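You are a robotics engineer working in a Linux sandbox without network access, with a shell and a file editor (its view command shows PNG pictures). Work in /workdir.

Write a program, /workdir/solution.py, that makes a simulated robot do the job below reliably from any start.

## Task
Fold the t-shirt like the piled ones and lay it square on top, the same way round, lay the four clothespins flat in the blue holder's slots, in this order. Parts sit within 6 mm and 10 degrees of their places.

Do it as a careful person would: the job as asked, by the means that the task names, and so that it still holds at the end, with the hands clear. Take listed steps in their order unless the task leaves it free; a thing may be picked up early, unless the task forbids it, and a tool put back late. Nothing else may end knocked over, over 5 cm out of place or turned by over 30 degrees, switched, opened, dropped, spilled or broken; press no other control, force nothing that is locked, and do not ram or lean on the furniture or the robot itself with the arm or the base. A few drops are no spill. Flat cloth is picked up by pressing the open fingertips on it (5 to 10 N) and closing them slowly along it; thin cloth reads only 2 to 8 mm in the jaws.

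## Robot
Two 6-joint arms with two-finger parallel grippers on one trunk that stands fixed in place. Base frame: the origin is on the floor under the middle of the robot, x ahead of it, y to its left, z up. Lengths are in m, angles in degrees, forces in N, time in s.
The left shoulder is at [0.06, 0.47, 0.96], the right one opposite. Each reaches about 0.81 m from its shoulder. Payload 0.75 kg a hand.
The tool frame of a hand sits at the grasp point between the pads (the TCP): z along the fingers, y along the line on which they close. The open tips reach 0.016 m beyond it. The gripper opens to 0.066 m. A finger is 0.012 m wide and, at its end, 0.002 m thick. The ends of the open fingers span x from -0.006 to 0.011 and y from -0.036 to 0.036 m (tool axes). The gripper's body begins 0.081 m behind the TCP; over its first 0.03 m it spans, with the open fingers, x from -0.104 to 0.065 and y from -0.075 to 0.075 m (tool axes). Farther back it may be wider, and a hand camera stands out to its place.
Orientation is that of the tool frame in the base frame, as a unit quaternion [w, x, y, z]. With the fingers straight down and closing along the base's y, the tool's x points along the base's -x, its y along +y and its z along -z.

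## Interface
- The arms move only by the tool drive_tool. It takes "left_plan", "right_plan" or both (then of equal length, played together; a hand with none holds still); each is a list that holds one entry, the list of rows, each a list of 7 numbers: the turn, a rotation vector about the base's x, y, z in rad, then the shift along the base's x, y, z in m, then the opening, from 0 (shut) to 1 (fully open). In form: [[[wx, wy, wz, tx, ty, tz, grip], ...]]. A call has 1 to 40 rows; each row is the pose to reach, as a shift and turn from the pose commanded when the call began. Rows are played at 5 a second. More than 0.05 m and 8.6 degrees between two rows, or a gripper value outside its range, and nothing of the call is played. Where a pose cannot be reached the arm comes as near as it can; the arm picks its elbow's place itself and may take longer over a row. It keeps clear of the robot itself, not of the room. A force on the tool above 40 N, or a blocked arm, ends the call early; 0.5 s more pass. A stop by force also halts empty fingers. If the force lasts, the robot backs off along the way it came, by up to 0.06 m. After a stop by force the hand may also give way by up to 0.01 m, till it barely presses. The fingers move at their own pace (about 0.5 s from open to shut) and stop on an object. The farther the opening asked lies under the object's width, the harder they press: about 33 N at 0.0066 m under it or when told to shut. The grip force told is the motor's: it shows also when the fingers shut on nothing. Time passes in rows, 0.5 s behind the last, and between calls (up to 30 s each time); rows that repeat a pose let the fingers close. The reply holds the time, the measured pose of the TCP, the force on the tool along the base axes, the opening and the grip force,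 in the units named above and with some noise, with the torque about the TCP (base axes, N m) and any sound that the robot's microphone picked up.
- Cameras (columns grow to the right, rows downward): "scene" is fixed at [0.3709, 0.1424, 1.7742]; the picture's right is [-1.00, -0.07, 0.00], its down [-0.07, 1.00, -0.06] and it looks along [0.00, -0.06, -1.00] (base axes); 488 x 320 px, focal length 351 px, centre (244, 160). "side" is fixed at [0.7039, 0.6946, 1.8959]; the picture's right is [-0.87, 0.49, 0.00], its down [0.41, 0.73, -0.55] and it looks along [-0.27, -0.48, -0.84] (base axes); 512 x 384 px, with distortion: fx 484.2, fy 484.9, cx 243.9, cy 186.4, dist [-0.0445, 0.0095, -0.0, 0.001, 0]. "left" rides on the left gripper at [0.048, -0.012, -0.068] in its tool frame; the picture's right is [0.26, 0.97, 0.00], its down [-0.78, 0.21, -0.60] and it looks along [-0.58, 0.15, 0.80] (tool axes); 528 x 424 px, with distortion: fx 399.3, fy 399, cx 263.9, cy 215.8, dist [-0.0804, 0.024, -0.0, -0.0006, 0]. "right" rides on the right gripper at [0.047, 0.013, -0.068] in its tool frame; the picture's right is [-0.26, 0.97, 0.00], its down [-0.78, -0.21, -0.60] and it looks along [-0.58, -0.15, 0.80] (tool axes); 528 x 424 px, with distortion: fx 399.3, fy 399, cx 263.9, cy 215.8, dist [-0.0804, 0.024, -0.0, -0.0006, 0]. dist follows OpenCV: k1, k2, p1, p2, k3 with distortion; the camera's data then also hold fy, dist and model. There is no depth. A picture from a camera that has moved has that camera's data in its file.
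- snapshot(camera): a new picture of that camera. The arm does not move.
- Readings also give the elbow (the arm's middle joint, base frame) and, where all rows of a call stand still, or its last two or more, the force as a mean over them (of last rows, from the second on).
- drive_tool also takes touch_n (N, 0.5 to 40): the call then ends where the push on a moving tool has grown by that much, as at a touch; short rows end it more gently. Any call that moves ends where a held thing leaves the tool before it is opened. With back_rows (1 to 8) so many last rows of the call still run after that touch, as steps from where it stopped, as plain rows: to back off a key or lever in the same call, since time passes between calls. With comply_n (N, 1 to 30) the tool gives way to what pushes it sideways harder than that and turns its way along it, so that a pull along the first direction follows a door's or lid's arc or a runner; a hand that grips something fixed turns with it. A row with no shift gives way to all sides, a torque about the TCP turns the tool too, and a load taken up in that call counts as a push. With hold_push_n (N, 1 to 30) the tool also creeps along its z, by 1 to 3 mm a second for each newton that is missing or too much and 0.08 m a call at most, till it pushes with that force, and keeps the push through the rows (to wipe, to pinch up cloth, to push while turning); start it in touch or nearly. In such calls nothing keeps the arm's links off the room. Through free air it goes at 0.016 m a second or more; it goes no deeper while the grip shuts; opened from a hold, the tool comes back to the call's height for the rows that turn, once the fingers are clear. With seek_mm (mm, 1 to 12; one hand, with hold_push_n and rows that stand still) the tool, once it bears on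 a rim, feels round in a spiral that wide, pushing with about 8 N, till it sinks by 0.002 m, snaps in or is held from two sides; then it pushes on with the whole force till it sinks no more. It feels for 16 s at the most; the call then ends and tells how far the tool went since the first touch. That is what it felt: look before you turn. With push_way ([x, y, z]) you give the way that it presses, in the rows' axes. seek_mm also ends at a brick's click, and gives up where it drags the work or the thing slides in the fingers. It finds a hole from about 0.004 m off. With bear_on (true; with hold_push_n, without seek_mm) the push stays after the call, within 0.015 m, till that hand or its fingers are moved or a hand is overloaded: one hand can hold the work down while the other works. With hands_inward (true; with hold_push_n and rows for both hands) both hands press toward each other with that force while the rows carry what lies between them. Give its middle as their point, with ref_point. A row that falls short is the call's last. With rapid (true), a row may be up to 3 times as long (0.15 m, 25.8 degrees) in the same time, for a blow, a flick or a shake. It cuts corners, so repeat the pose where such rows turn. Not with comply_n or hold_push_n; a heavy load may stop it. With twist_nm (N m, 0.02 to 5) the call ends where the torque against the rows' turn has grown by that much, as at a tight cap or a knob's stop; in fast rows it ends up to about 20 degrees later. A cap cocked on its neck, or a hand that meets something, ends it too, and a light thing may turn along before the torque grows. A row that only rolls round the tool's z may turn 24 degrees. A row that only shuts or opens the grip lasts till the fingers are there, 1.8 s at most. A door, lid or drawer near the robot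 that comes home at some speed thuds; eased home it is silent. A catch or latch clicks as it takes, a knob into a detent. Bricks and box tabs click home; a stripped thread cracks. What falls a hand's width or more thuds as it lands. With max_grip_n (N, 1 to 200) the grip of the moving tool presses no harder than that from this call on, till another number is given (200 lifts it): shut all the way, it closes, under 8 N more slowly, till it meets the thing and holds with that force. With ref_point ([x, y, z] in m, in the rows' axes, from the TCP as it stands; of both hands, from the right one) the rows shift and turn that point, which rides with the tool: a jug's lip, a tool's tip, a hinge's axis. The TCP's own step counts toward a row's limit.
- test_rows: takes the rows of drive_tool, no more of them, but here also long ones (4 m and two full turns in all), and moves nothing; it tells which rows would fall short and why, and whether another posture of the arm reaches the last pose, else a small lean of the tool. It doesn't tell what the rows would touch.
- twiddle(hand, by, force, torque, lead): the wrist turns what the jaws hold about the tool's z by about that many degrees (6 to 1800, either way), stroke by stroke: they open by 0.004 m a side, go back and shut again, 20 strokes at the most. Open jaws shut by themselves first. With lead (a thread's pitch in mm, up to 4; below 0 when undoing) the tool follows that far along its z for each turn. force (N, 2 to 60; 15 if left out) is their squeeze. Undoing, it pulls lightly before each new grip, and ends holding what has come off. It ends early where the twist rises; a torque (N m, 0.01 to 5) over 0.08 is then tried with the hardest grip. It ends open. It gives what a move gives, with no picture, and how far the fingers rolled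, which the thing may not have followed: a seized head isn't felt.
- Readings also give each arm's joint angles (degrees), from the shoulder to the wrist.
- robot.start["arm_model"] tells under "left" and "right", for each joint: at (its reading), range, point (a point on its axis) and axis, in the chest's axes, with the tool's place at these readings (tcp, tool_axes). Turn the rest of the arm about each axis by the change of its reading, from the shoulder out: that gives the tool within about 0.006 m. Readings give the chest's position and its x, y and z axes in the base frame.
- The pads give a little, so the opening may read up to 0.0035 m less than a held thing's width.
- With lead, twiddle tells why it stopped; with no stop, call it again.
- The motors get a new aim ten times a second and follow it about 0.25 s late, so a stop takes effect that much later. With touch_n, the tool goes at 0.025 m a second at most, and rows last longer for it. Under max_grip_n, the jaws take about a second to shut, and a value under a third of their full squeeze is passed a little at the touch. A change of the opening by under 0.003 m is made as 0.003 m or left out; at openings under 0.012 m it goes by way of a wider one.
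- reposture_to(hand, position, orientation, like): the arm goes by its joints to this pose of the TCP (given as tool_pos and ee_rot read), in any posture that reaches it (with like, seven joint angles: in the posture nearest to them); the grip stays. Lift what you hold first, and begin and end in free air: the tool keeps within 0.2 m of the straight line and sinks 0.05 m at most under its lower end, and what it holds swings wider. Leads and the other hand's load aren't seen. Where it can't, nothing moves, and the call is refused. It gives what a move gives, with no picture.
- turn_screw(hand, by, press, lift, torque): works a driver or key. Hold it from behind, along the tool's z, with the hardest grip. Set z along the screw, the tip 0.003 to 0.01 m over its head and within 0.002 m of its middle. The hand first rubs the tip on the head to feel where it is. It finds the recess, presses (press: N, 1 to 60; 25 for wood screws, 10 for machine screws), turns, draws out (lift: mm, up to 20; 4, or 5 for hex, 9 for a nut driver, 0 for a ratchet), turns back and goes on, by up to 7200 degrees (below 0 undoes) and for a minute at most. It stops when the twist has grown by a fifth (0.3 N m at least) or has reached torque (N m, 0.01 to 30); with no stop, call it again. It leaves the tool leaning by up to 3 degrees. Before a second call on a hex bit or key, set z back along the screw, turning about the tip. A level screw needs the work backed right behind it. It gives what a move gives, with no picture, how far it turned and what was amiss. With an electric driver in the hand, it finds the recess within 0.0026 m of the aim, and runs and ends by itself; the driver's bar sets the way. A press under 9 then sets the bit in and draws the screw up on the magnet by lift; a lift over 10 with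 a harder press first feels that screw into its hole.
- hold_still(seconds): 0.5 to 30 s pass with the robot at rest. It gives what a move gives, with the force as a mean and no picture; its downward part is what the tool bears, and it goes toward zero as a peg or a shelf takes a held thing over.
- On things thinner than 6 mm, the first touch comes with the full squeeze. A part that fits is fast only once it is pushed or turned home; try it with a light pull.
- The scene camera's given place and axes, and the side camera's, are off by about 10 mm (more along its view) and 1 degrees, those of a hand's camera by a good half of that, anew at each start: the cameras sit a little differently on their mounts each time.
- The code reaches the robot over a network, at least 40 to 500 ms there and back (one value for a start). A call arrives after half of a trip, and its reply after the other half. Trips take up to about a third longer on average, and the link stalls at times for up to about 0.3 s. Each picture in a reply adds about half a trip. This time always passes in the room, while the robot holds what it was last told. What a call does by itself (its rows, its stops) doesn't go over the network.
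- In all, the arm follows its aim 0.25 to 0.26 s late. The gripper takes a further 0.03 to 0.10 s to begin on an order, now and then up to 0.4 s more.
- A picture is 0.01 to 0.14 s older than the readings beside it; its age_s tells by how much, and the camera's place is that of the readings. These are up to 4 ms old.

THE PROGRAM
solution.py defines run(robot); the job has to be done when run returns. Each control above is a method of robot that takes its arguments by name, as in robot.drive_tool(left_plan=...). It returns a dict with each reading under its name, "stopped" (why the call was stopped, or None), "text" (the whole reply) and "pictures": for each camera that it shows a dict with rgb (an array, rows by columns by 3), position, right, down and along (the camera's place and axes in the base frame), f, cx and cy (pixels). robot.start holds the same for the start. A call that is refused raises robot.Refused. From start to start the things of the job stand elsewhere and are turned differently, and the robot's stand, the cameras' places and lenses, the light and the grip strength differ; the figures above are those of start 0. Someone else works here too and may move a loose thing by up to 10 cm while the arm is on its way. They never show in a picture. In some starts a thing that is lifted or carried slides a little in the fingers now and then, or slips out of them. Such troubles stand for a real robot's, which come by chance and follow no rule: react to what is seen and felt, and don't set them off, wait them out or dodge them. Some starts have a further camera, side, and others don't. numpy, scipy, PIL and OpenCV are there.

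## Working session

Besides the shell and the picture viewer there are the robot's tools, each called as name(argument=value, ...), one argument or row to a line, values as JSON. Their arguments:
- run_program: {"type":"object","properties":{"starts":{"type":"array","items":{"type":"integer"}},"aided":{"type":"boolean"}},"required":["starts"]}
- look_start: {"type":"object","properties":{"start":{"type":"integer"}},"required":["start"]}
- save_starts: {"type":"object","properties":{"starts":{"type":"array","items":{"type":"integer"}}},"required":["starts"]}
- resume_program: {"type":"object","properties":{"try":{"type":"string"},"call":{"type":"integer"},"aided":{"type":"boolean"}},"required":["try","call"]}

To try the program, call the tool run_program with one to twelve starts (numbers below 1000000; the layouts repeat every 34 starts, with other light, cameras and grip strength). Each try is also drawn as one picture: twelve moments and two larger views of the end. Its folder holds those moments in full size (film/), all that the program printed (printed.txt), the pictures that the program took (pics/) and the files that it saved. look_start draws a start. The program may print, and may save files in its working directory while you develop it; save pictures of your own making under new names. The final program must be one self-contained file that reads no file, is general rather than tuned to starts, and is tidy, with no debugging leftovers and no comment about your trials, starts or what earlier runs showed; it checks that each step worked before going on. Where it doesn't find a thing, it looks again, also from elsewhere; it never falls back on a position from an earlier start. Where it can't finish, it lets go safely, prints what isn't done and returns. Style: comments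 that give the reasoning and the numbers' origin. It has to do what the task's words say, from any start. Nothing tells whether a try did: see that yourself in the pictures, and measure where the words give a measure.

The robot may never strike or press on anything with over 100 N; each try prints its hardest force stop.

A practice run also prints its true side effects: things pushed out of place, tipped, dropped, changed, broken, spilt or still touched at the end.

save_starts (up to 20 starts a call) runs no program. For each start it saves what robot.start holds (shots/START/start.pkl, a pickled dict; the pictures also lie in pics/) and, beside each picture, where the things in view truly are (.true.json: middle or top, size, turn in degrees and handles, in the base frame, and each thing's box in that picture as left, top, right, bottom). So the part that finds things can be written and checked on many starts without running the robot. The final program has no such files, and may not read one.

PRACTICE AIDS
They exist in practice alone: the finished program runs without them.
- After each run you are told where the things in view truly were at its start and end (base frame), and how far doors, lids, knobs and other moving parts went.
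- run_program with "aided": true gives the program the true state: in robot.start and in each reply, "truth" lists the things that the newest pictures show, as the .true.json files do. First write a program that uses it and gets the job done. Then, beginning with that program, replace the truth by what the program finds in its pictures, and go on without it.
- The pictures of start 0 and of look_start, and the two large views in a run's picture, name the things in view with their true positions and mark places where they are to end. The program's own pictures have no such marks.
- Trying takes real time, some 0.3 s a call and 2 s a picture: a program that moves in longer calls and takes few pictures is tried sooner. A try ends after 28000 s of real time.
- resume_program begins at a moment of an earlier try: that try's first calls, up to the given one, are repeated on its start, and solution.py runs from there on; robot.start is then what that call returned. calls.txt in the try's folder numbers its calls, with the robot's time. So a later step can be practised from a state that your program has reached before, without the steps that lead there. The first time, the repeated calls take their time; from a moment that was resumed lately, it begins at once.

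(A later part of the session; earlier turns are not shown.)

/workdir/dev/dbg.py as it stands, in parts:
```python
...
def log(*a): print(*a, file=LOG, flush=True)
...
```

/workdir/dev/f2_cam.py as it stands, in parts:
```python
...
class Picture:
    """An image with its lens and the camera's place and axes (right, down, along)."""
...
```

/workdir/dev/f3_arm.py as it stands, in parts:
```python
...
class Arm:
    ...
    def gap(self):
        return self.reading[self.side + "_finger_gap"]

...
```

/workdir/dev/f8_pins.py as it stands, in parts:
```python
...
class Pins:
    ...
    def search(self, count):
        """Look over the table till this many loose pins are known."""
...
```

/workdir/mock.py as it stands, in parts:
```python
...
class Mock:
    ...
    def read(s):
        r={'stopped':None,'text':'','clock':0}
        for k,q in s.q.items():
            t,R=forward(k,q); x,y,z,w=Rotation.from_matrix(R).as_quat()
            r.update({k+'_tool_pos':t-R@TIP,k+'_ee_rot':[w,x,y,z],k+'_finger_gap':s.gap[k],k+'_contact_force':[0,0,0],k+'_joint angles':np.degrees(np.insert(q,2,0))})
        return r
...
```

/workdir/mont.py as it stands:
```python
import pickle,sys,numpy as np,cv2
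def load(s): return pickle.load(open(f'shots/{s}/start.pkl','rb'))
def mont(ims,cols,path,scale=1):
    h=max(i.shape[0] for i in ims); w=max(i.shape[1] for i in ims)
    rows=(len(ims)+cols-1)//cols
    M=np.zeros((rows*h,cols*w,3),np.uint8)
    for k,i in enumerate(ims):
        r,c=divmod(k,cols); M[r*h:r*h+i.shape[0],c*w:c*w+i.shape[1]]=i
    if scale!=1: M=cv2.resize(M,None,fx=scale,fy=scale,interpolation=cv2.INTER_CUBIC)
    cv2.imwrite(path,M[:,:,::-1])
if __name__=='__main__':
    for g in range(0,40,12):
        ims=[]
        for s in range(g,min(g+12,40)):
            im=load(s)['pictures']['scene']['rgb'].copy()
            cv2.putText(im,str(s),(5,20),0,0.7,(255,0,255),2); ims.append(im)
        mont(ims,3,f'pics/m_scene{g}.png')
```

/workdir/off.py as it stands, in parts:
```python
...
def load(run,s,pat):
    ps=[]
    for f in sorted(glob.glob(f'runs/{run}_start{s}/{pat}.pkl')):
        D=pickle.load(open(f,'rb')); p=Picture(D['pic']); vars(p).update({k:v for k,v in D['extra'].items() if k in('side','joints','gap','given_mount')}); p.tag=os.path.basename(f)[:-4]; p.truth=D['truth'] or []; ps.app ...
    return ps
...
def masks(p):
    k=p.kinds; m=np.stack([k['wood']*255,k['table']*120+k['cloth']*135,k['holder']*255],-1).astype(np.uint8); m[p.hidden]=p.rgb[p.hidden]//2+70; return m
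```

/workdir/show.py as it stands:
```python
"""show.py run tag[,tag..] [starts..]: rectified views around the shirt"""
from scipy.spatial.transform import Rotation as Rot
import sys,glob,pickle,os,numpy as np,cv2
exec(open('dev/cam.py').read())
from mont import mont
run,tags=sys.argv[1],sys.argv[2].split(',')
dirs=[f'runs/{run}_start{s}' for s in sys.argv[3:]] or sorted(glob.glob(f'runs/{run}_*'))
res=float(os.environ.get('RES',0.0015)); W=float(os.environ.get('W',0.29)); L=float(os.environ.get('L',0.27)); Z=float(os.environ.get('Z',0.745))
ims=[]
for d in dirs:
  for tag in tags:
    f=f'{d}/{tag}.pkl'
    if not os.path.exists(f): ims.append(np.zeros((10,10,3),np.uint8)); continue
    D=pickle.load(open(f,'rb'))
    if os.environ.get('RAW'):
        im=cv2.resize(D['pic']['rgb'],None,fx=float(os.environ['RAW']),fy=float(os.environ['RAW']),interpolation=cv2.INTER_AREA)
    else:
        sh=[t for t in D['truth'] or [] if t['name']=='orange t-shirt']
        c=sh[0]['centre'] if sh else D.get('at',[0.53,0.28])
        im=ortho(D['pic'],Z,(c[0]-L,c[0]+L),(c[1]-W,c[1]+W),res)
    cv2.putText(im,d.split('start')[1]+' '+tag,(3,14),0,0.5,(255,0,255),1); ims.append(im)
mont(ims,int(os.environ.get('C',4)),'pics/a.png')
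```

View /workdir/pics/a.png

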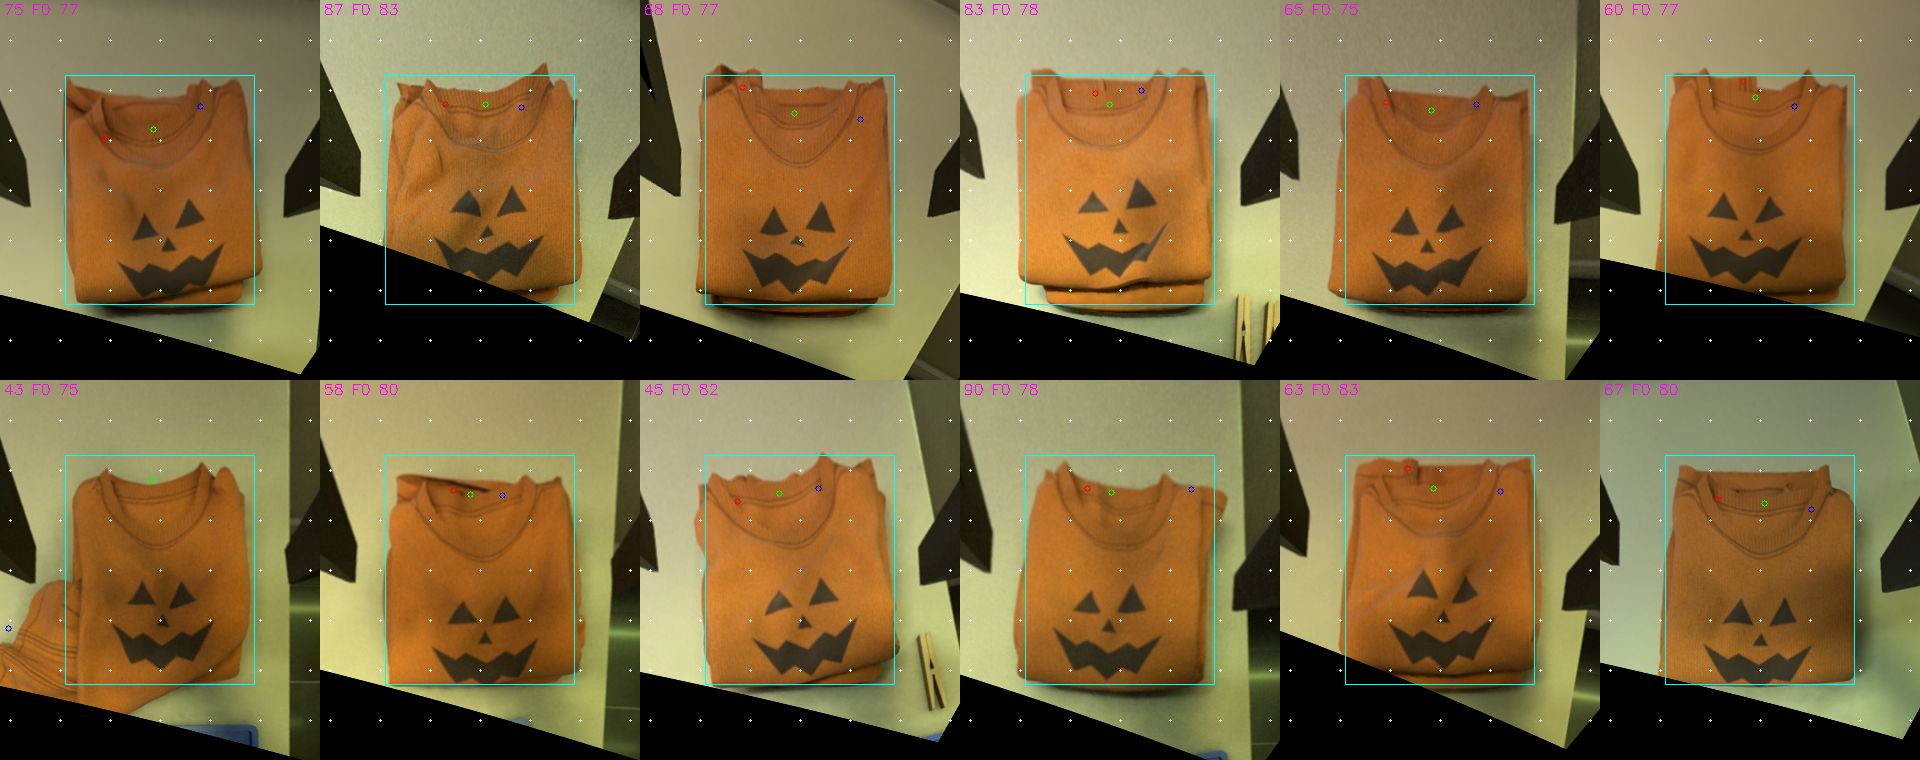

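```bash
cd /workdir && C=4 RAW=0.9 python3 show.py 041 H0,H1,Htop,Hdown,T0,T1,Y0,Yhung 43; sed -n 120,135p runs/041_start43/log.txt | cut -c1-200; grep -h "^pinch" runs/041_start*/log.txt | grep -v "t=[12][0-9][0-9]\.[0-9] l tip.*XX" | awk '{print $2,$4,$NF}' | wc -l; for s in 75 87 68 83 65 60 43 58 45 90 63 67; do echo $s $(sed -n '/== H/,/== T/p' runs/041_start$s/log.txt | grep "^pinch" | grep -o "gap=[0-9.]*") '|' $(sed -n '/== Y/,/== E/p' runs/041_start$s/log.txt | grep "^pinch" | grep -o "gap=[0-9.]*") $(grep "length" runs/041_start$s/log.txt) $(grep ">> Hdown" runs/041_start$s/log.txt | cut -c10-); done
```

```text
hung t=404.4 r tip=[-163.4  -83.8  260.2] z=[-0.06  0.57 -0.82] q=[ 21. -10. 116.  36.  67. -88.] F=[-2.   0.1 -1.3] gap=0.0057 
>> Ylaid [(-70, 174, 9), (-60, 147, 19), (-46, 3, 53), (-38, 91, 56), (26, 3, 78)] 0.29 93
laid t=412.2 l tip=[29.2 74.8 79. ] z=[ 0.19 -0.63 -0.75] q=[ 46.  62.  41.  25.  41. -48.] F=[-3.9  3.1 -0.2] gap=0.0046 
laid t=412.2 r tip=[ 39.5 -72.1  75.5] z=[-0.05  0.57 -0.82] q=[  15.   40.   82.   40.   58. -103.] F=[-1.3  1.3 -1.2] gap=0.0061 
   SHORT left 0.026 [0.32 0.49 1.02]  []
  pic Y1 right
   out 62
== E
  pic E0 right
>> E [(-70, 176, 9), (-60, 149, 19), (-48, 5, 53), (-39, 94, 55), (86, 13, 43)] 0.34 80
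  centre (-52.0, 30.8) pile (-16.4, 38.6, -1.1) believed (-0.5, 1.7, -0.2) lower [(10.1, 3.6, -3.0)]
  pic E1 right
== B
  pic B0 right
  pic B1 right
  fit (-9.0, 2.8, 0.6) [221. 183.] 0.52 [ 0.479 -0.155] 2.3
98
75 gap=0.0034 gap=0.0025 | gap=0.0082 gap=0.0086 length 215 [(218, -33, 50), (242, 64, 29), (168, -53, 12), (165, 60, 10), (266, 3, 2)] 0.26 55
87 gap=0.003 gap=0.0027 | gap=0.0046 gap=0.0084 length 211 [(233, -53, 55), (235, 44, 38), (176, -66, 11), (169, 47, 16), (269, -1, 2)] 0.27 58
68 gap=0.0044 gap=0.0052 | gap=0.0065 gap=0.007 length 214 [(207, -54, 59), (227, 70, 14), (179, -61, 10), (176, 52, 15), (271, 4, 2)] 0.26 61
83 gap=0.0046 gap=0.0035 | gap=0.0066 gap=0.007 length 223 [(208, -27, 58), (229, 46, 18), (170, -46, 12), (171, 59, 12), (264, -2, 2)] 0.27 60
65 gap=0.0032 gap=0.0025 | gap=0.0069 gap=0.009 length 224 [(236, -62, 40), (232, 53, 31), (176, -58, 10), (178, 48, 9), (266, 1, 2)] 0.27 52
60 gap=0.0042 gap=0.0034 | gap=0.0078 gap=0.008 length 226 [(230, -20, 56), (230, 52, 22), (171, -60, 6), (180, 66, 12), (268, 2, 2)] 0.27 59
43 gap=0.0027 gap=0.0042 | gap=0.0046 gap=0.0061 length 231 [(231, -27, 32), (194, 60, 7), (178, -64, 11), (174, 61, 10), (266, -1, 2)] 0.28 53
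58 gap=0.0048 gap=0.0042 | gap=0.0078 gap=0.0078 length 224 [(235, -44, 40), (240, 41, 24), (172, -56, 10), (164, 60, 13), (268, 1, 2)] 0.28 51
45 gap=0.0036 gap=0.0048 | gap=0.0082 gap=0.0077 length 219 [(213, -50, 53), (237, 40, 29), (181, -61, 4), (169, 57, 12), (267, 6, 2)] 0.27 57
90 gap=0.004 gap=0.0037 | gap=0.0081 gap=0.0081 length 218 [(218, -50, 57), (204, 82, 32), (176, -73, 8), (178, 59, 9), (269, 3, 2)] 0.26 62
63 gap=0.005 gap=0.0048 | gap=0.0073 gap=0.0076 length 221 [(231, -52, 43), (228, 68, 13), (160, -29, 14), (182, 36, 9), (268, 0, 2)] 0.27 53
67 gap=0.005 gap=0.0032 | gap=0.0071 gap=0.0071 length 218 [(233, -59, 25), (219, 63, 13), (174, -54, 10), (164, 60, 13), (264, -2, 2)] 0.27 52
```

View /workdir/pics/a.png

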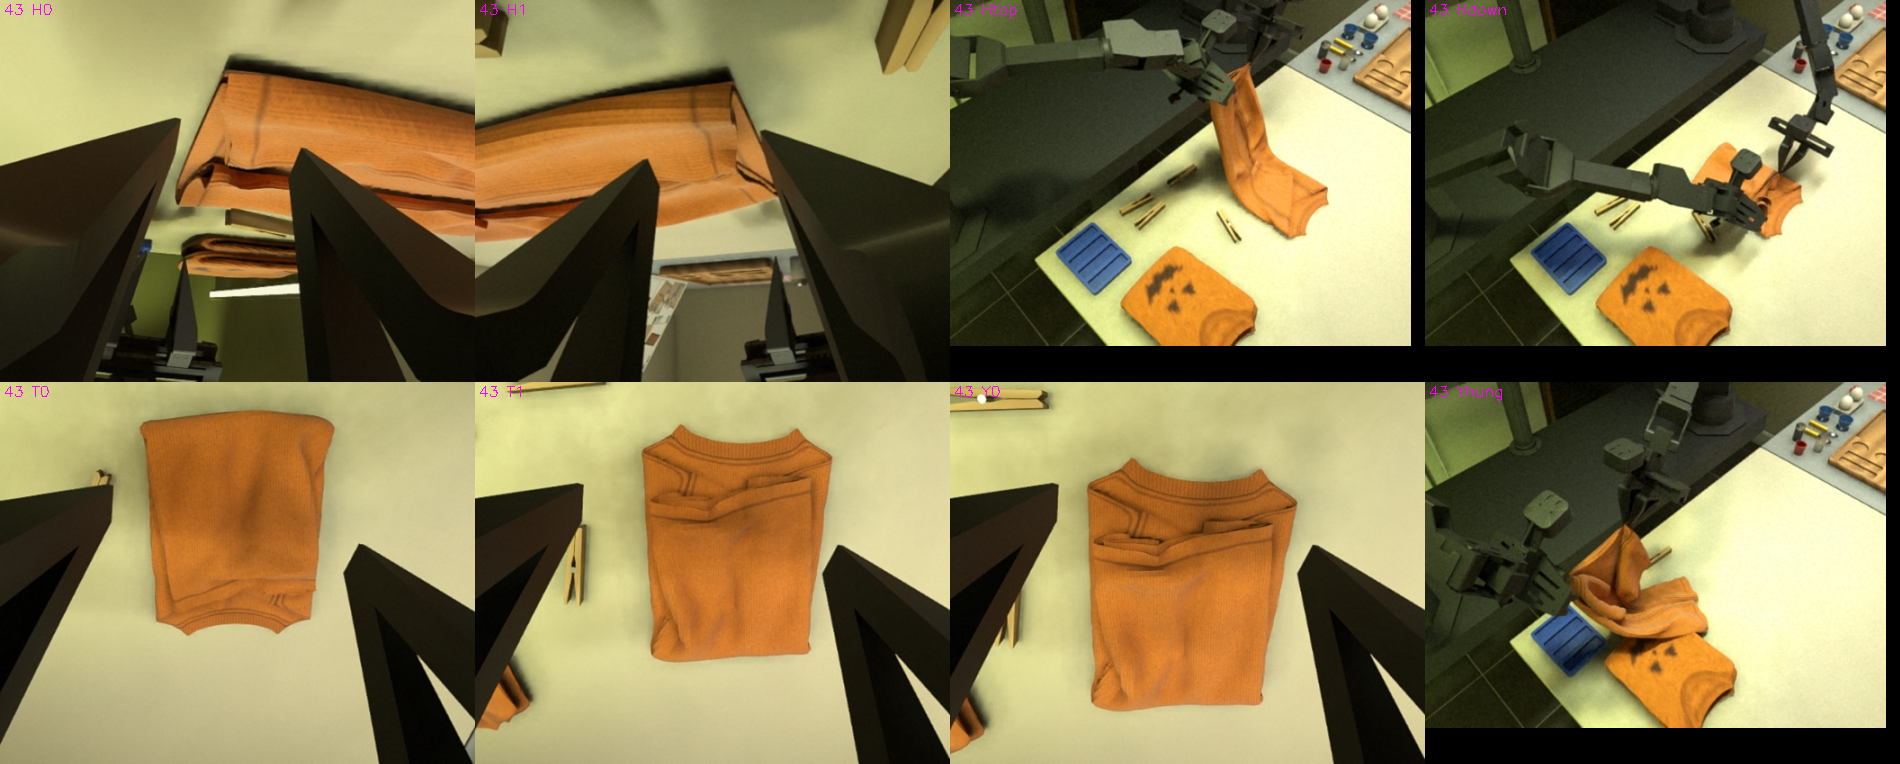

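```bash
cd /workdir && ls runs | grep -o "^0[34][0-9]" | uniq -c | tr '\n' ' '; cat > hemstat.py <<'EOF'
import re,sys,glob,numpy as np
rows=[]
for f in sorted(sum((glob.glob(f'runs/{r}_start*/log.txt') for r in sys.argv[1:]),[])):
    t=open(f).read()
    if '== H' not in t or '== Y' not in t or ' length ' not in t: continue
    H=t[t.index('== H'):t.index('== T')]; Y=t[t.index('== Y'):]
    num=lambda s:[float(x) for x in re.findall(r'-?\d+\.?\d*',s)]
    tip=lambda l:num(re.search(r'tip=\[([^\]]*)\]',l).group(1)); gap=lambda l:float(re.search(r'gap=([\d.]*)',l).group(1))*1000
    P=[l for l in H.split('\n') if l.startswith('pinch True')][-2:]; D=[l for l in H.split('\n') if l.startswith('down')]
    top=num(re.search(r'>> Htop (.*)',H).group(1)); dn=num(re.search(r'>> Hdown (.*)',H).group(1))
    L=float(re.search(r' length (\d+)',t).group(1)); B=[l for l in Y.split('\n') if l.startswith('pinch True')][-2:]
    T=re.findall(r'fit \([^)]*\) \[(\d+)\. (\d+)\.\]',t[t.index('== T'):t.index('== M')])
    row=[L,float(T[0][0]),float(T[-1][0]),tip(P[0])[0],tip(P[1])[0],gap(P[0]),gap(P[1]),top[12],dn[12],dn[12]-tip(D[0])[0],dn[12]-tip(D[1])[0],tip(D[0])[2],tip(D[1])[2],dn[0],dn[3],gap(B[0]),gap(B[1])]
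    rows.append(row); print(f[5:-8].replace('_start',' '),' '.join('%6.1f'%x for x in row))
R=np.array(rows); print('        len    T0    T1  biteL biteR  gapL  gapR napeTop napeDn shortL shortR  zL  zR c0 c1 BgapL BgapR')
print('corr  ',' '.join('%6.2f'%x for x in np.corrcoef(R.T)[0])); print('mean  ',' '.join('%6.1f'%x for x in R.mean(0))); print('sd    ',' '.join('%6.1f'%x for x in R.std(0)))
EOF
python3 hemstat.py 035 036 038 041
```

```text
     12 030      12 031      12 032      12 033      12 034      12 035      10 036       9 037      12 038       1 039       1 040      12 041 035 0  219.0  225.0  230.0   12.9    9.2    5.1    2.6  266.0  267.0   61.2   59.8   34.5   32.7  222.0  233.0    7.8    7.7
035 1  216.0  223.0  230.0   14.0   11.1    4.7    3.7  254.0  267.0   60.5   60.1   35.4   34.0  240.0  235.0    7.7    8.1
035 10  217.0  221.0  230.0   16.2   11.0    3.6    3.6  261.0  269.0   63.0   62.2   34.2   33.8  209.0  217.0    8.6    7.6
035 13  220.0  226.0  233.0   16.0   14.0    3.6    3.7  260.0  268.0   62.3   64.9   32.8   34.7  208.0  236.0    8.0    7.7
035 15  222.0  222.0  234.0   13.5   12.9    3.9    3.4  260.0  265.0   61.2   60.7   33.9   33.0  209.0  232.0    7.8    8.6
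035 21  219.0  223.0  231.0   11.8   13.5    3.3    4.6  266.0  267.0   61.2   61.5   30.6   35.6  234.0  230.0    8.1    7.9
035 22  225.0  232.0  239.0   13.5   13.9    4.0    4.0  262.0  269.0   63.9   66.8   34.0   34.6  214.0  224.0    8.4    7.4
035 23  211.0  218.0  223.0   14.8   15.1    4.2    4.2  259.0  267.0   63.1   64.1   32.8   34.8  222.0  234.0    7.2    8.3
035 26  221.0  227.0  233.0   12.3   16.2    4.7    5.2  259.0  271.0   63.1   62.8   34.7   35.5  235.0  236.0    7.9    8.8
035 27  216.0  224.0  228.0   11.0   13.3    3.5    3.5  256.0  264.0   59.1   61.9   32.6   35.1  211.0  207.0    7.8    8.4
035 4  219.0  222.0  230.0   16.1   12.8    3.2    2.7  254.0  264.0   58.1   62.3   34.8   34.0  203.0  221.0    6.2    7.6
035 5  224.0  227.0  237.0   17.5   11.5    5.4    2.9  263.0  271.0   65.6   62.8   34.5   33.0  239.0  223.0    8.3    7.9
038 70  224.0  226.0  236.0   16.5   12.8    5.6    4.4  262.0  267.0   62.6   64.6   33.9   33.8  231.0  230.0   10.7    8.5
038 71  219.0  222.0  230.0   15.7   11.7    5.0    4.2  260.0  267.0   61.2   64.5   32.6   34.8  218.0  225.0    7.3    8.3
038 74  227.0  227.0  239.0   10.5   10.5    5.5    3.1  261.0  264.0   59.9   60.4   32.8   31.3  225.0  221.0    9.0    8.2
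038 75  222.0  222.0  234.0    8.6    8.4    5.7    2.5  264.0  267.0   61.5   64.2   35.0   34.5  223.0  231.0    6.3    8.2
038 76  224.0  230.0  236.0   13.7   12.9    4.6    4.9  256.0  266.0   60.4   61.3   33.1   35.7  210.0  208.0    7.1    8.7
038 77  225.0  225.0  238.0   14.4   13.7    4.3    3.3  261.0  266.0   62.0   63.9   34.7   34.8  237.0  233.0    7.3    8.6
038 80  218.0  224.0  232.0   16.0   16.5    4.7    4.3  257.0  265.0   60.3   61.2   33.9   35.3  226.0  234.0    8.2    7.8
038 82  216.0  222.0  228.0   12.9   17.8    3.4    4.5  253.0  265.0   60.4   62.9   34.4   31.9  219.0  234.0    6.7    8.7
038 84  220.0  225.0  234.0   13.8   14.5    5.1    3.7  259.0  269.0   64.9   64.7   33.4   35.1  241.0  235.0    8.1    7.5
038 85  226.0  230.0  239.0   12.1    8.0    3.8    4.1  257.0  268.0   65.3   66.5   34.5   34.4  233.0  226.0    7.7    8.5
038 86  227.0  231.0  242.0   17.7   16.7    5.5    4.4  261.0  265.0   62.4   62.4   34.3   33.8  231.0  222.0    8.3    8.7
038 87  230.0  235.0  244.0   11.0   12.2    4.6    3.4  271.0  277.0   72.3   73.9   36.5   33.9  227.0  233.0    8.7    4.2
041 43  231.0  236.0  244.0   14.5   12.8    2.7    4.2  268.0  266.0   63.5   64.6   32.2   35.2  231.0  194.0    4.6    6.1
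041 45  219.0  223.0  232.0   14.0   12.1    3.6    4.8  255.0  267.0   60.4   64.8   33.3   33.6  213.0  237.0    8.2    7.7
041 58  224.0  224.0  236.0   13.4    9.7    4.8    4.2  263.0  268.0   64.6   64.2   33.5   33.8  235.0  240.0    7.8    7.8
041 60  226.0  226.0  238.0    8.8    8.3    4.2    3.4  264.0  268.0   65.3   63.4   33.6   34.6  230.0  230.0    7.8    8.0
041 63  221.0  227.0  234.0   14.5   10.9    5.0    4.8  259.0  268.0   61.5   65.9   33.0   33.9  231.0  228.0    7.3    7.6
041 65  224.0  225.0  238.0   14.7   12.0    3.2    2.5  257.0  266.0   61.9   61.4   34.7   33.8  236.0  232.0    6.9    9.0
041 67  218.0  222.0  231.0   12.8   13.9    5.0    3.2  258.0  264.0   58.1   60.4   38.1   32.7  233.0  219.0    7.1    7.1
041 68  214.0  220.0  227.0   14.8   12.6    4.4    5.2  262.0  271.0   65.2   63.5   35.1   33.3  207.0  227.0    6.5    7.0
041 75  215.0  216.0  228.0   10.7   10.4    3.4    2.5  259.0  266.0   63.3   62.0   33.6   31.7  218.0  242.0    8.2    8.6
041 83  223.0  226.0  236.0   15.2   10.3    4.6    3.5  258.0  264.0   57.8   60.4   33.2   35.0  208.0  229.0    6.6    7.0
041 87  211.0  219.0  223.0    9.6   11.9    3.0    2.7  261.0  269.0   63.4   66.7   32.9   35.4  233.0  235.0    4.6    8.4
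041 90  218.0  222.0  232.0    9.2   10.4    4.0    3.7  263.0  269.0   63.8   66.6   33.5   36.0  218.0  204.0    8.1    8.1
        len    T0    T1  biteL biteR  gapL  gapR napeTop napeDn shortL shortR  zL  zR c0 c1 BgapL BgapR
corr     1.00   0.86   0.98   0.06  -0.18   0.24   0.00   0.44   0.12   0.31   0.24   0.07   0.00   0.25  -0.26   0.19  -0.30
mean    220.9  224.9  233.6   13.5   12.4    4.3    3.8  260.2  267.2   62.3   63.5   33.9   34.1  223.9  227.1    7.6    7.9
sd        4.7    4.3    5.0    2.4    2.3    0.8    0.8    3.9    2.6    2.7    2.7    1.3    1.1   11.0   10.4    1.1    0.9
```

```bash
cd /workdir && C=6 RAW=0.6 python3 show.py 041 T0,Y0 75 87 68 83 65 60 43 58 45 90 63 67
```

```text
(no output)
```

View /workdir/pics/a.png

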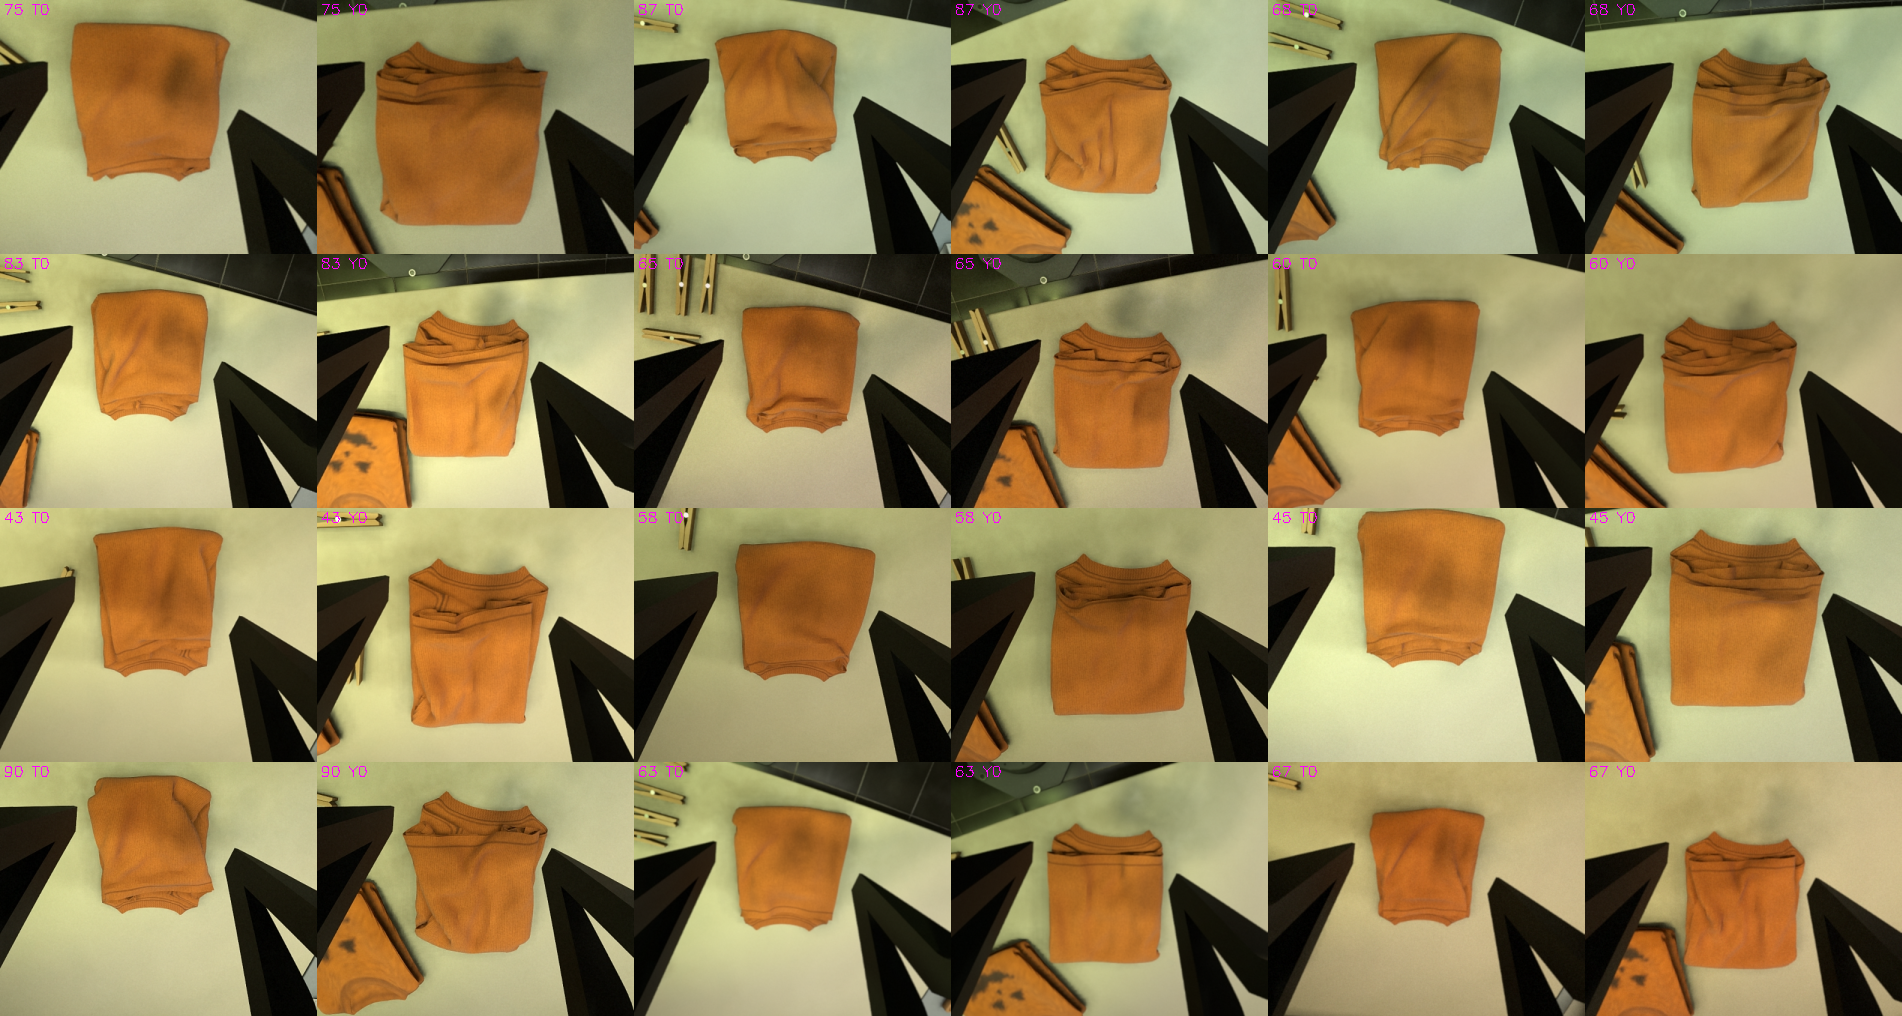

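```bash
cd /workdir && grep -h "  slot" runs/041_start87/log.txt | cut -c1-170; echo; grep -h "  slot" runs/041_start{75,68,83,65,60,58,45,90,63,67}/log.txt | cut -c1-60 | awk '{printf "%s %s %s | ", $2,$3,$4} NR%4==0{print ""}'; grep -n "deeper" runs/031_start*/solution.py | head -8 | cut -c1-220; grep -n "DEEP" runs/032_start*/solution.py | head -5 | cut -c1-220
```

```text
  slot [110.8  15.5] ('tilt', 0, 'z', 14) seen (4.2, 0.7, -0.7) own (4.2, 0.7, -0.7) true (-1.1, -0.9, -0.0)
  slot [218.2  16. ] ('tilt', 0, 'z', 14) seen (3.2, 2.2, -0.7) own (3.2, 2.2, -0.7) true (-2.5, 0.8, -1.0)
  slot [126.   15.5] ('tilt', 0, 'z', 14) seen (4.9, 0.7, 1.4) own (4.9, 0.7, 1.4) true (0.4, -0.0, 1.0)
  slot [113.8  15.5] ('tilt', 0, 'z', 14) seen (4.5, 1.9, 3.1) own (4.5, 1.9, 3.1) true (0.0, 1.8, 2.0)
  slot [97.7 15.5] ('tilt', 0, 'z', 14) seen (6.0, -1.4, -2.4) own (6.0, -1.4, -2.4) true (-1.0, -1.9, -2.0)
  slot [204.8  16. ] ('tilt', 0, 'z', 14) seen (1.2, -0.0, -0.7) own (1.2, -0.0, -0.7) true (-2.3, -1.1, -1.0)
  slot [112.2  15. ] ('tilt', 0, 'z', 14) seen (5.4, 0.3, 0.0) own (5.4, 0.3, 0.0) true (-1.6, -0.2, -1.0)
  slot [97.5 15. ] ('tilt', 0, 'z', 14) seen (5.7, -2.8, 0.5) own (5.7, -2.8, 0.5) true (-0.6, -2.2, -1.0)
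  slot [111.2  15.5] ('tilt', 0, 'z', 14) seen (4.6, -0.1, -1.7) own (4.6, -0.1, -1.7) true (-1.8, -0.9, -1.0)
  slot [213.8  15.5] ('tilt', 0, 'z', 14) seen (2.5, 1.1, -0.3) own (2.5, 1.1, -0.3) true (-1.9, -0.1, 0.0)
  slot [132.8  15. ] ('tilt', 0, 'z', 14) seen (4.6, 1.9, 1.0) own (4.6, 1.9, 1.0) true (-0.3, 1.9, 1.0)
  slot [125.   15.5] ('tilt', 0, 'z', 14) seen (3.8, -1.9, 0.3) own (3.8, -1.9, 0.3) true (1.0, -1.2, 0.0)
  slot [109.8  15.5] ('tilt', 0, 'z', 14) seen (4.8, -1.2, -2.0) own (4.8, -1.2, -2.0) true (-0.8, -1.8, -2.0)
  slot [208.7  16. ] ('tilt', 0, 'z', 14) seen (1.8, 0.5, 0.0) own (1.8, 0.5, 0.0) true (-2.7, -0.2, 0.0)
  slot [107.5  15. ] ('tilt', 0, 'z', 14) seen (4.7, -0.0, 0.7) own (4.7, -0.0, 0.7) true (-1.4, 0.8, -0.0)
  slot [97.7 15. ] ('tilt', 0, 'z', 14) seen (5.5, -0.0, 1.4) own (5.5, -0.0, 1.4) true (-1.1, 0.6, 0.0)

[242.5 15.5] ('tilt', | [232. 15.5] ('tilt', | [237.5 15.2] ('tilt', | [244. 15.5] ('tilt', | 
[256. 15.5] ('tilt', | [243.2 15.5] ('tilt', | [253. 15.5] ('tilt', | [258. 15.5] ('tilt', | 
[215. 15.5] ('tilt', | [189.8 16. ] | [224.5 15.5] ('tilt', | [217. 16.] ('tilt', | 
[207.2 16. ] | [221. 16.] ('tilt', | [215.5 16. ] | [228.7 16. ] | 
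[237.7 15.5] ('tilt', | [221. 15.8] ('tilt', | [214.5 15.5] ('tilt', | [233. 15.5] ('tilt', | 
[227. 15.5] ('tilt', | [262.2 15. ] | [223.5 15.5] ('tilt', | [215. 16.] ('tilt', | 
[216.5 15.5] ('tilt', | [221.2 16. ] | [218.2 16. ] | [219.8 16. ] | 
[218.7 16. ] | [230.2 16. ] | [227.5 16. ] | [223.2 16. ] | 
[241.5 15.5] ('tilt', | [198.2 15.5] ('tilt', | [256. 15.] ('tilt', | [249.2 15.5] ('tilt', | 
[257.2 15. ] | [267. 15.] ('tilt', | [270. 15.] ('tilt', | [251.5 15. ] | 
runs/031_start14/solution.py:1172:        held = self.grip_end(shoulders.shifted(V["deeper"], 0), V["half"], kind)
runs/031_start14/solution.py:1174:        drop, low = length - kind.gap + OUTSIDE - V["deeper"] + V["drop"], PILE_TOP + V["low"]
runs/031_start14/solution.py:1482:         hem_sweep=0.005, hem_low=0.035, hem_wipe=(0.02, 0.03, -0.008), reach=0.745, pile_push=14, kind=(0.066, 14, 0.018, 0.025), deeper=0.0, half=0.07, spread=0.009,
runs/031_start19/solution.py:1172:        held = self.grip_end(shoulders.shifted(V["deeper"], 0), V["half"], kind)
runs/031_start19/solution.py:1174:        drop, low = length - kind.gap + OUTSIDE - V["deeper"] + V["drop"], PILE_TOP + V["low"]
runs/031_start19/solution.py:1482:         hem_sweep=0.005, hem_low=0.035, hem_wipe=(0.02, 0.03, -0.008), reach=0.745, pile_push=14, kind=(0.066, 14, 0.018, 0.025), deeper=0.0, half=0.07, spread=0.009,
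runs/031_start2/solution.py:1172:        held = self.grip_end(shoulders.shifted(V["deeper"], 0), V["half"], kind)
runs/031_start2/solution.py:1174:        drop, low = length - kind.gap + OUTSIDE - V["deeper"] + V["drop"], PILE_TOP + V["low"]
```

```bash
cd /workdir && cat flatstat.py | head -50; cat off.py
```

```text
exec(open('off.py').read())
from multiprocessing import Pool
def shape(picture,pin,height):
    step=0.0005
    wood = picture.sample(picture.kinds["wood"], pin.grid(0.05, step, height + PIN_TOP)) > 0.5
    wood=wood[:,100-30:100+31]; rows=wood[wood.any(1)]
    if not len(rows): return 0,0
    width=rows.shape[1]-rows.argmax(1)-rows[:,::-1].argmax(1)
    return (width-rows.sum(1)).sum()*.25, np.median(width)*.5
def one(f):
    cv2.setNumThreads(1)
    D=pickle.load(open(f,'rb')); p=Picture(D['pic']); p.hidden=D['extra']['hidden']; out=[]
    if p.place[2]>TABLE+.28: return out
    c=p.on_plane([[264,150]],TABLE)[0]
    for t in [t for t in D['truth'] or [] if t['name']=='clothespin']:
        F=tf(t); P=F(PIN[:,:1]*1.1,PIN[:,1:]*1.6,.008); P=np.r_[P,(P+np.roll(P,1,0))/2]; px=p.pixels(P).astype(int)
        if (px<3).any() or (px>[524,420]).any() or p.hidden[px[:,1],px[:,0]].any() or apart(F.origin,c)>.06 or t['centre'][2]<.74: continue
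        h=SLOT_FLOOR if t['centre'][2]>.751 else 0; g=measure_pin(p,F,h)
        if g: out.append((f,h,t['tilt'],abs(np.degrees(np.arctan2(F.local(p.place)[1],p.place[2]-TABLE))),*shape(p,g,h)))
    return out
fs=[f for pat in sys.argv[1:] for f in sorted(glob.glob(pat))]
R=[r for o in Pool(2).map(one,fs) for r in o]; A=np.array([r[1:] for r in R])
for h in (0,SLOT_FLOOR):
  for lo,hi in((0,3),(3,6),(6,10),(10,15)):
    m=(A[:,0]==h)&(A[:,1]<6)&(A[:,2]>=lo)&(A[:,2]<hi)
    if m.any(): print(h,lo,hi,m.sum(),'hollow',np.percentile(A[m,3],[0,2,50,100]),'width',np.percentile(A[m,4],[0,50,98,100]))
for r in R:
    if r[2]>6: print(r[0][5:],*np.round(r[2:],1))
"""offline helpers: load saved hand pictures, recalibrate"""
import pickle,sys,glob,os,time
for f in sorted(glob.glob('dev/f[1-8]*.py')): exec(open(f).read())
np.set_printoptions(suppress=True,linewidth=170,precision=1,legacy='1.25')
from mont import mont
def load(run,s,pat):
    ps=[]
    for f in sorted(glob.glob(f'runs/{run}_start{s}/{pat}.pkl')):
        D=pickle.load(open(f,'rb')); p=Picture(D['pic']); vars(p).update({k:v for k,v in D['extra'].items() if k in('side','joints','gap','given_mount')}); p.tag=os.path.basename(f)[:-4]; p.truth=D['truth'] or []; ps.append(p)
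    return ps
def tf(t): return Frame(*t['centre'][:2],t['yaw'])
def err(a,b,per=360): return None if a is None or b is None else (*(b.local(a.origin)*1000).round().astype(int).tolist(),round(float(wrap(a.yaw-b.yaw,per)),1))
def true_frame(truth):
    sh=[t for t in truth if t['name']=='orange t-shirt'][0]; oc=np.array(sh['own_corners']); o=(oc[0]+oc[1])/2
    return Frame(o[0],o[1],heading_of(np.array(sh['neck'])-o))
def things(p,name): return sorted([t for t in p.truth if t['name']==name],key=lambda t:-t['centre'][2])
def recal(run,s):
    ps=load(run,s,'C*'); rd={'left_finger_gap':.06,'right_finger_gap':.06}; L,R=Arm(None,'left',rd),Arm(None,'right',rd); T=true_frame(ps[0].truth)
    S,m=calibrate([L,R],ps,T.shifted(0.02,0.05,1)); return L,R,S,T,m

def placed(arms,ps):
    for p in ps:
        a=[x for x in arms if x.side==p.side][0]; p.place,p.axes=a.camera_at(p.joints); p.hidden=finger_mask(p,a.mount,p.gap)
    return ps
def masks(p):
    k=p.kinds; m=np.stack([k['wood']*255,k['table']*120+k['cloth']*135,k['holder']*255],-1).astype(np.uint8); m[p.hidden]=p.rgb[p.hidden]//2+70; return m
```

```bash
cd /workdir && grep -B1 "  slot" runs/041_start87/log.txt | grep pic | head -4 | tr '\n' ' '; grep -B1 "  slot" runs/041_start83/log.txt | grep pic | head -4| tr '\n' ' '; cat > t1.py <<'EOF'
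exec(open('off.py').read())
import re
ims=[]
for s in (87,83):
    t=open(f'runs/041_start{s}/log.txt').read()
    for tag in re.findall(r'pic (P\d+) right\n  slot',t)[:2]:
        D=pickle.load(open(f'runs/041_start{s}/{tag}.pkl','rb')); p=Picture(D['pic']); p.hidden=D['extra']['hidden']
        ims+=[p.rgb,masks(p)]
cv2.imwrite('pics/a.png',np.vstack([np.hstack(ims[:4]),np.hstack(ims[4:])])[...,::-1])
EOF
python3 t1.py
```

```text
  pic P9 right   pic P10 right   pic P11 right   pic P12 right   pic P9 right   pic P10 right   pic P11 right   pic P12 right 
```

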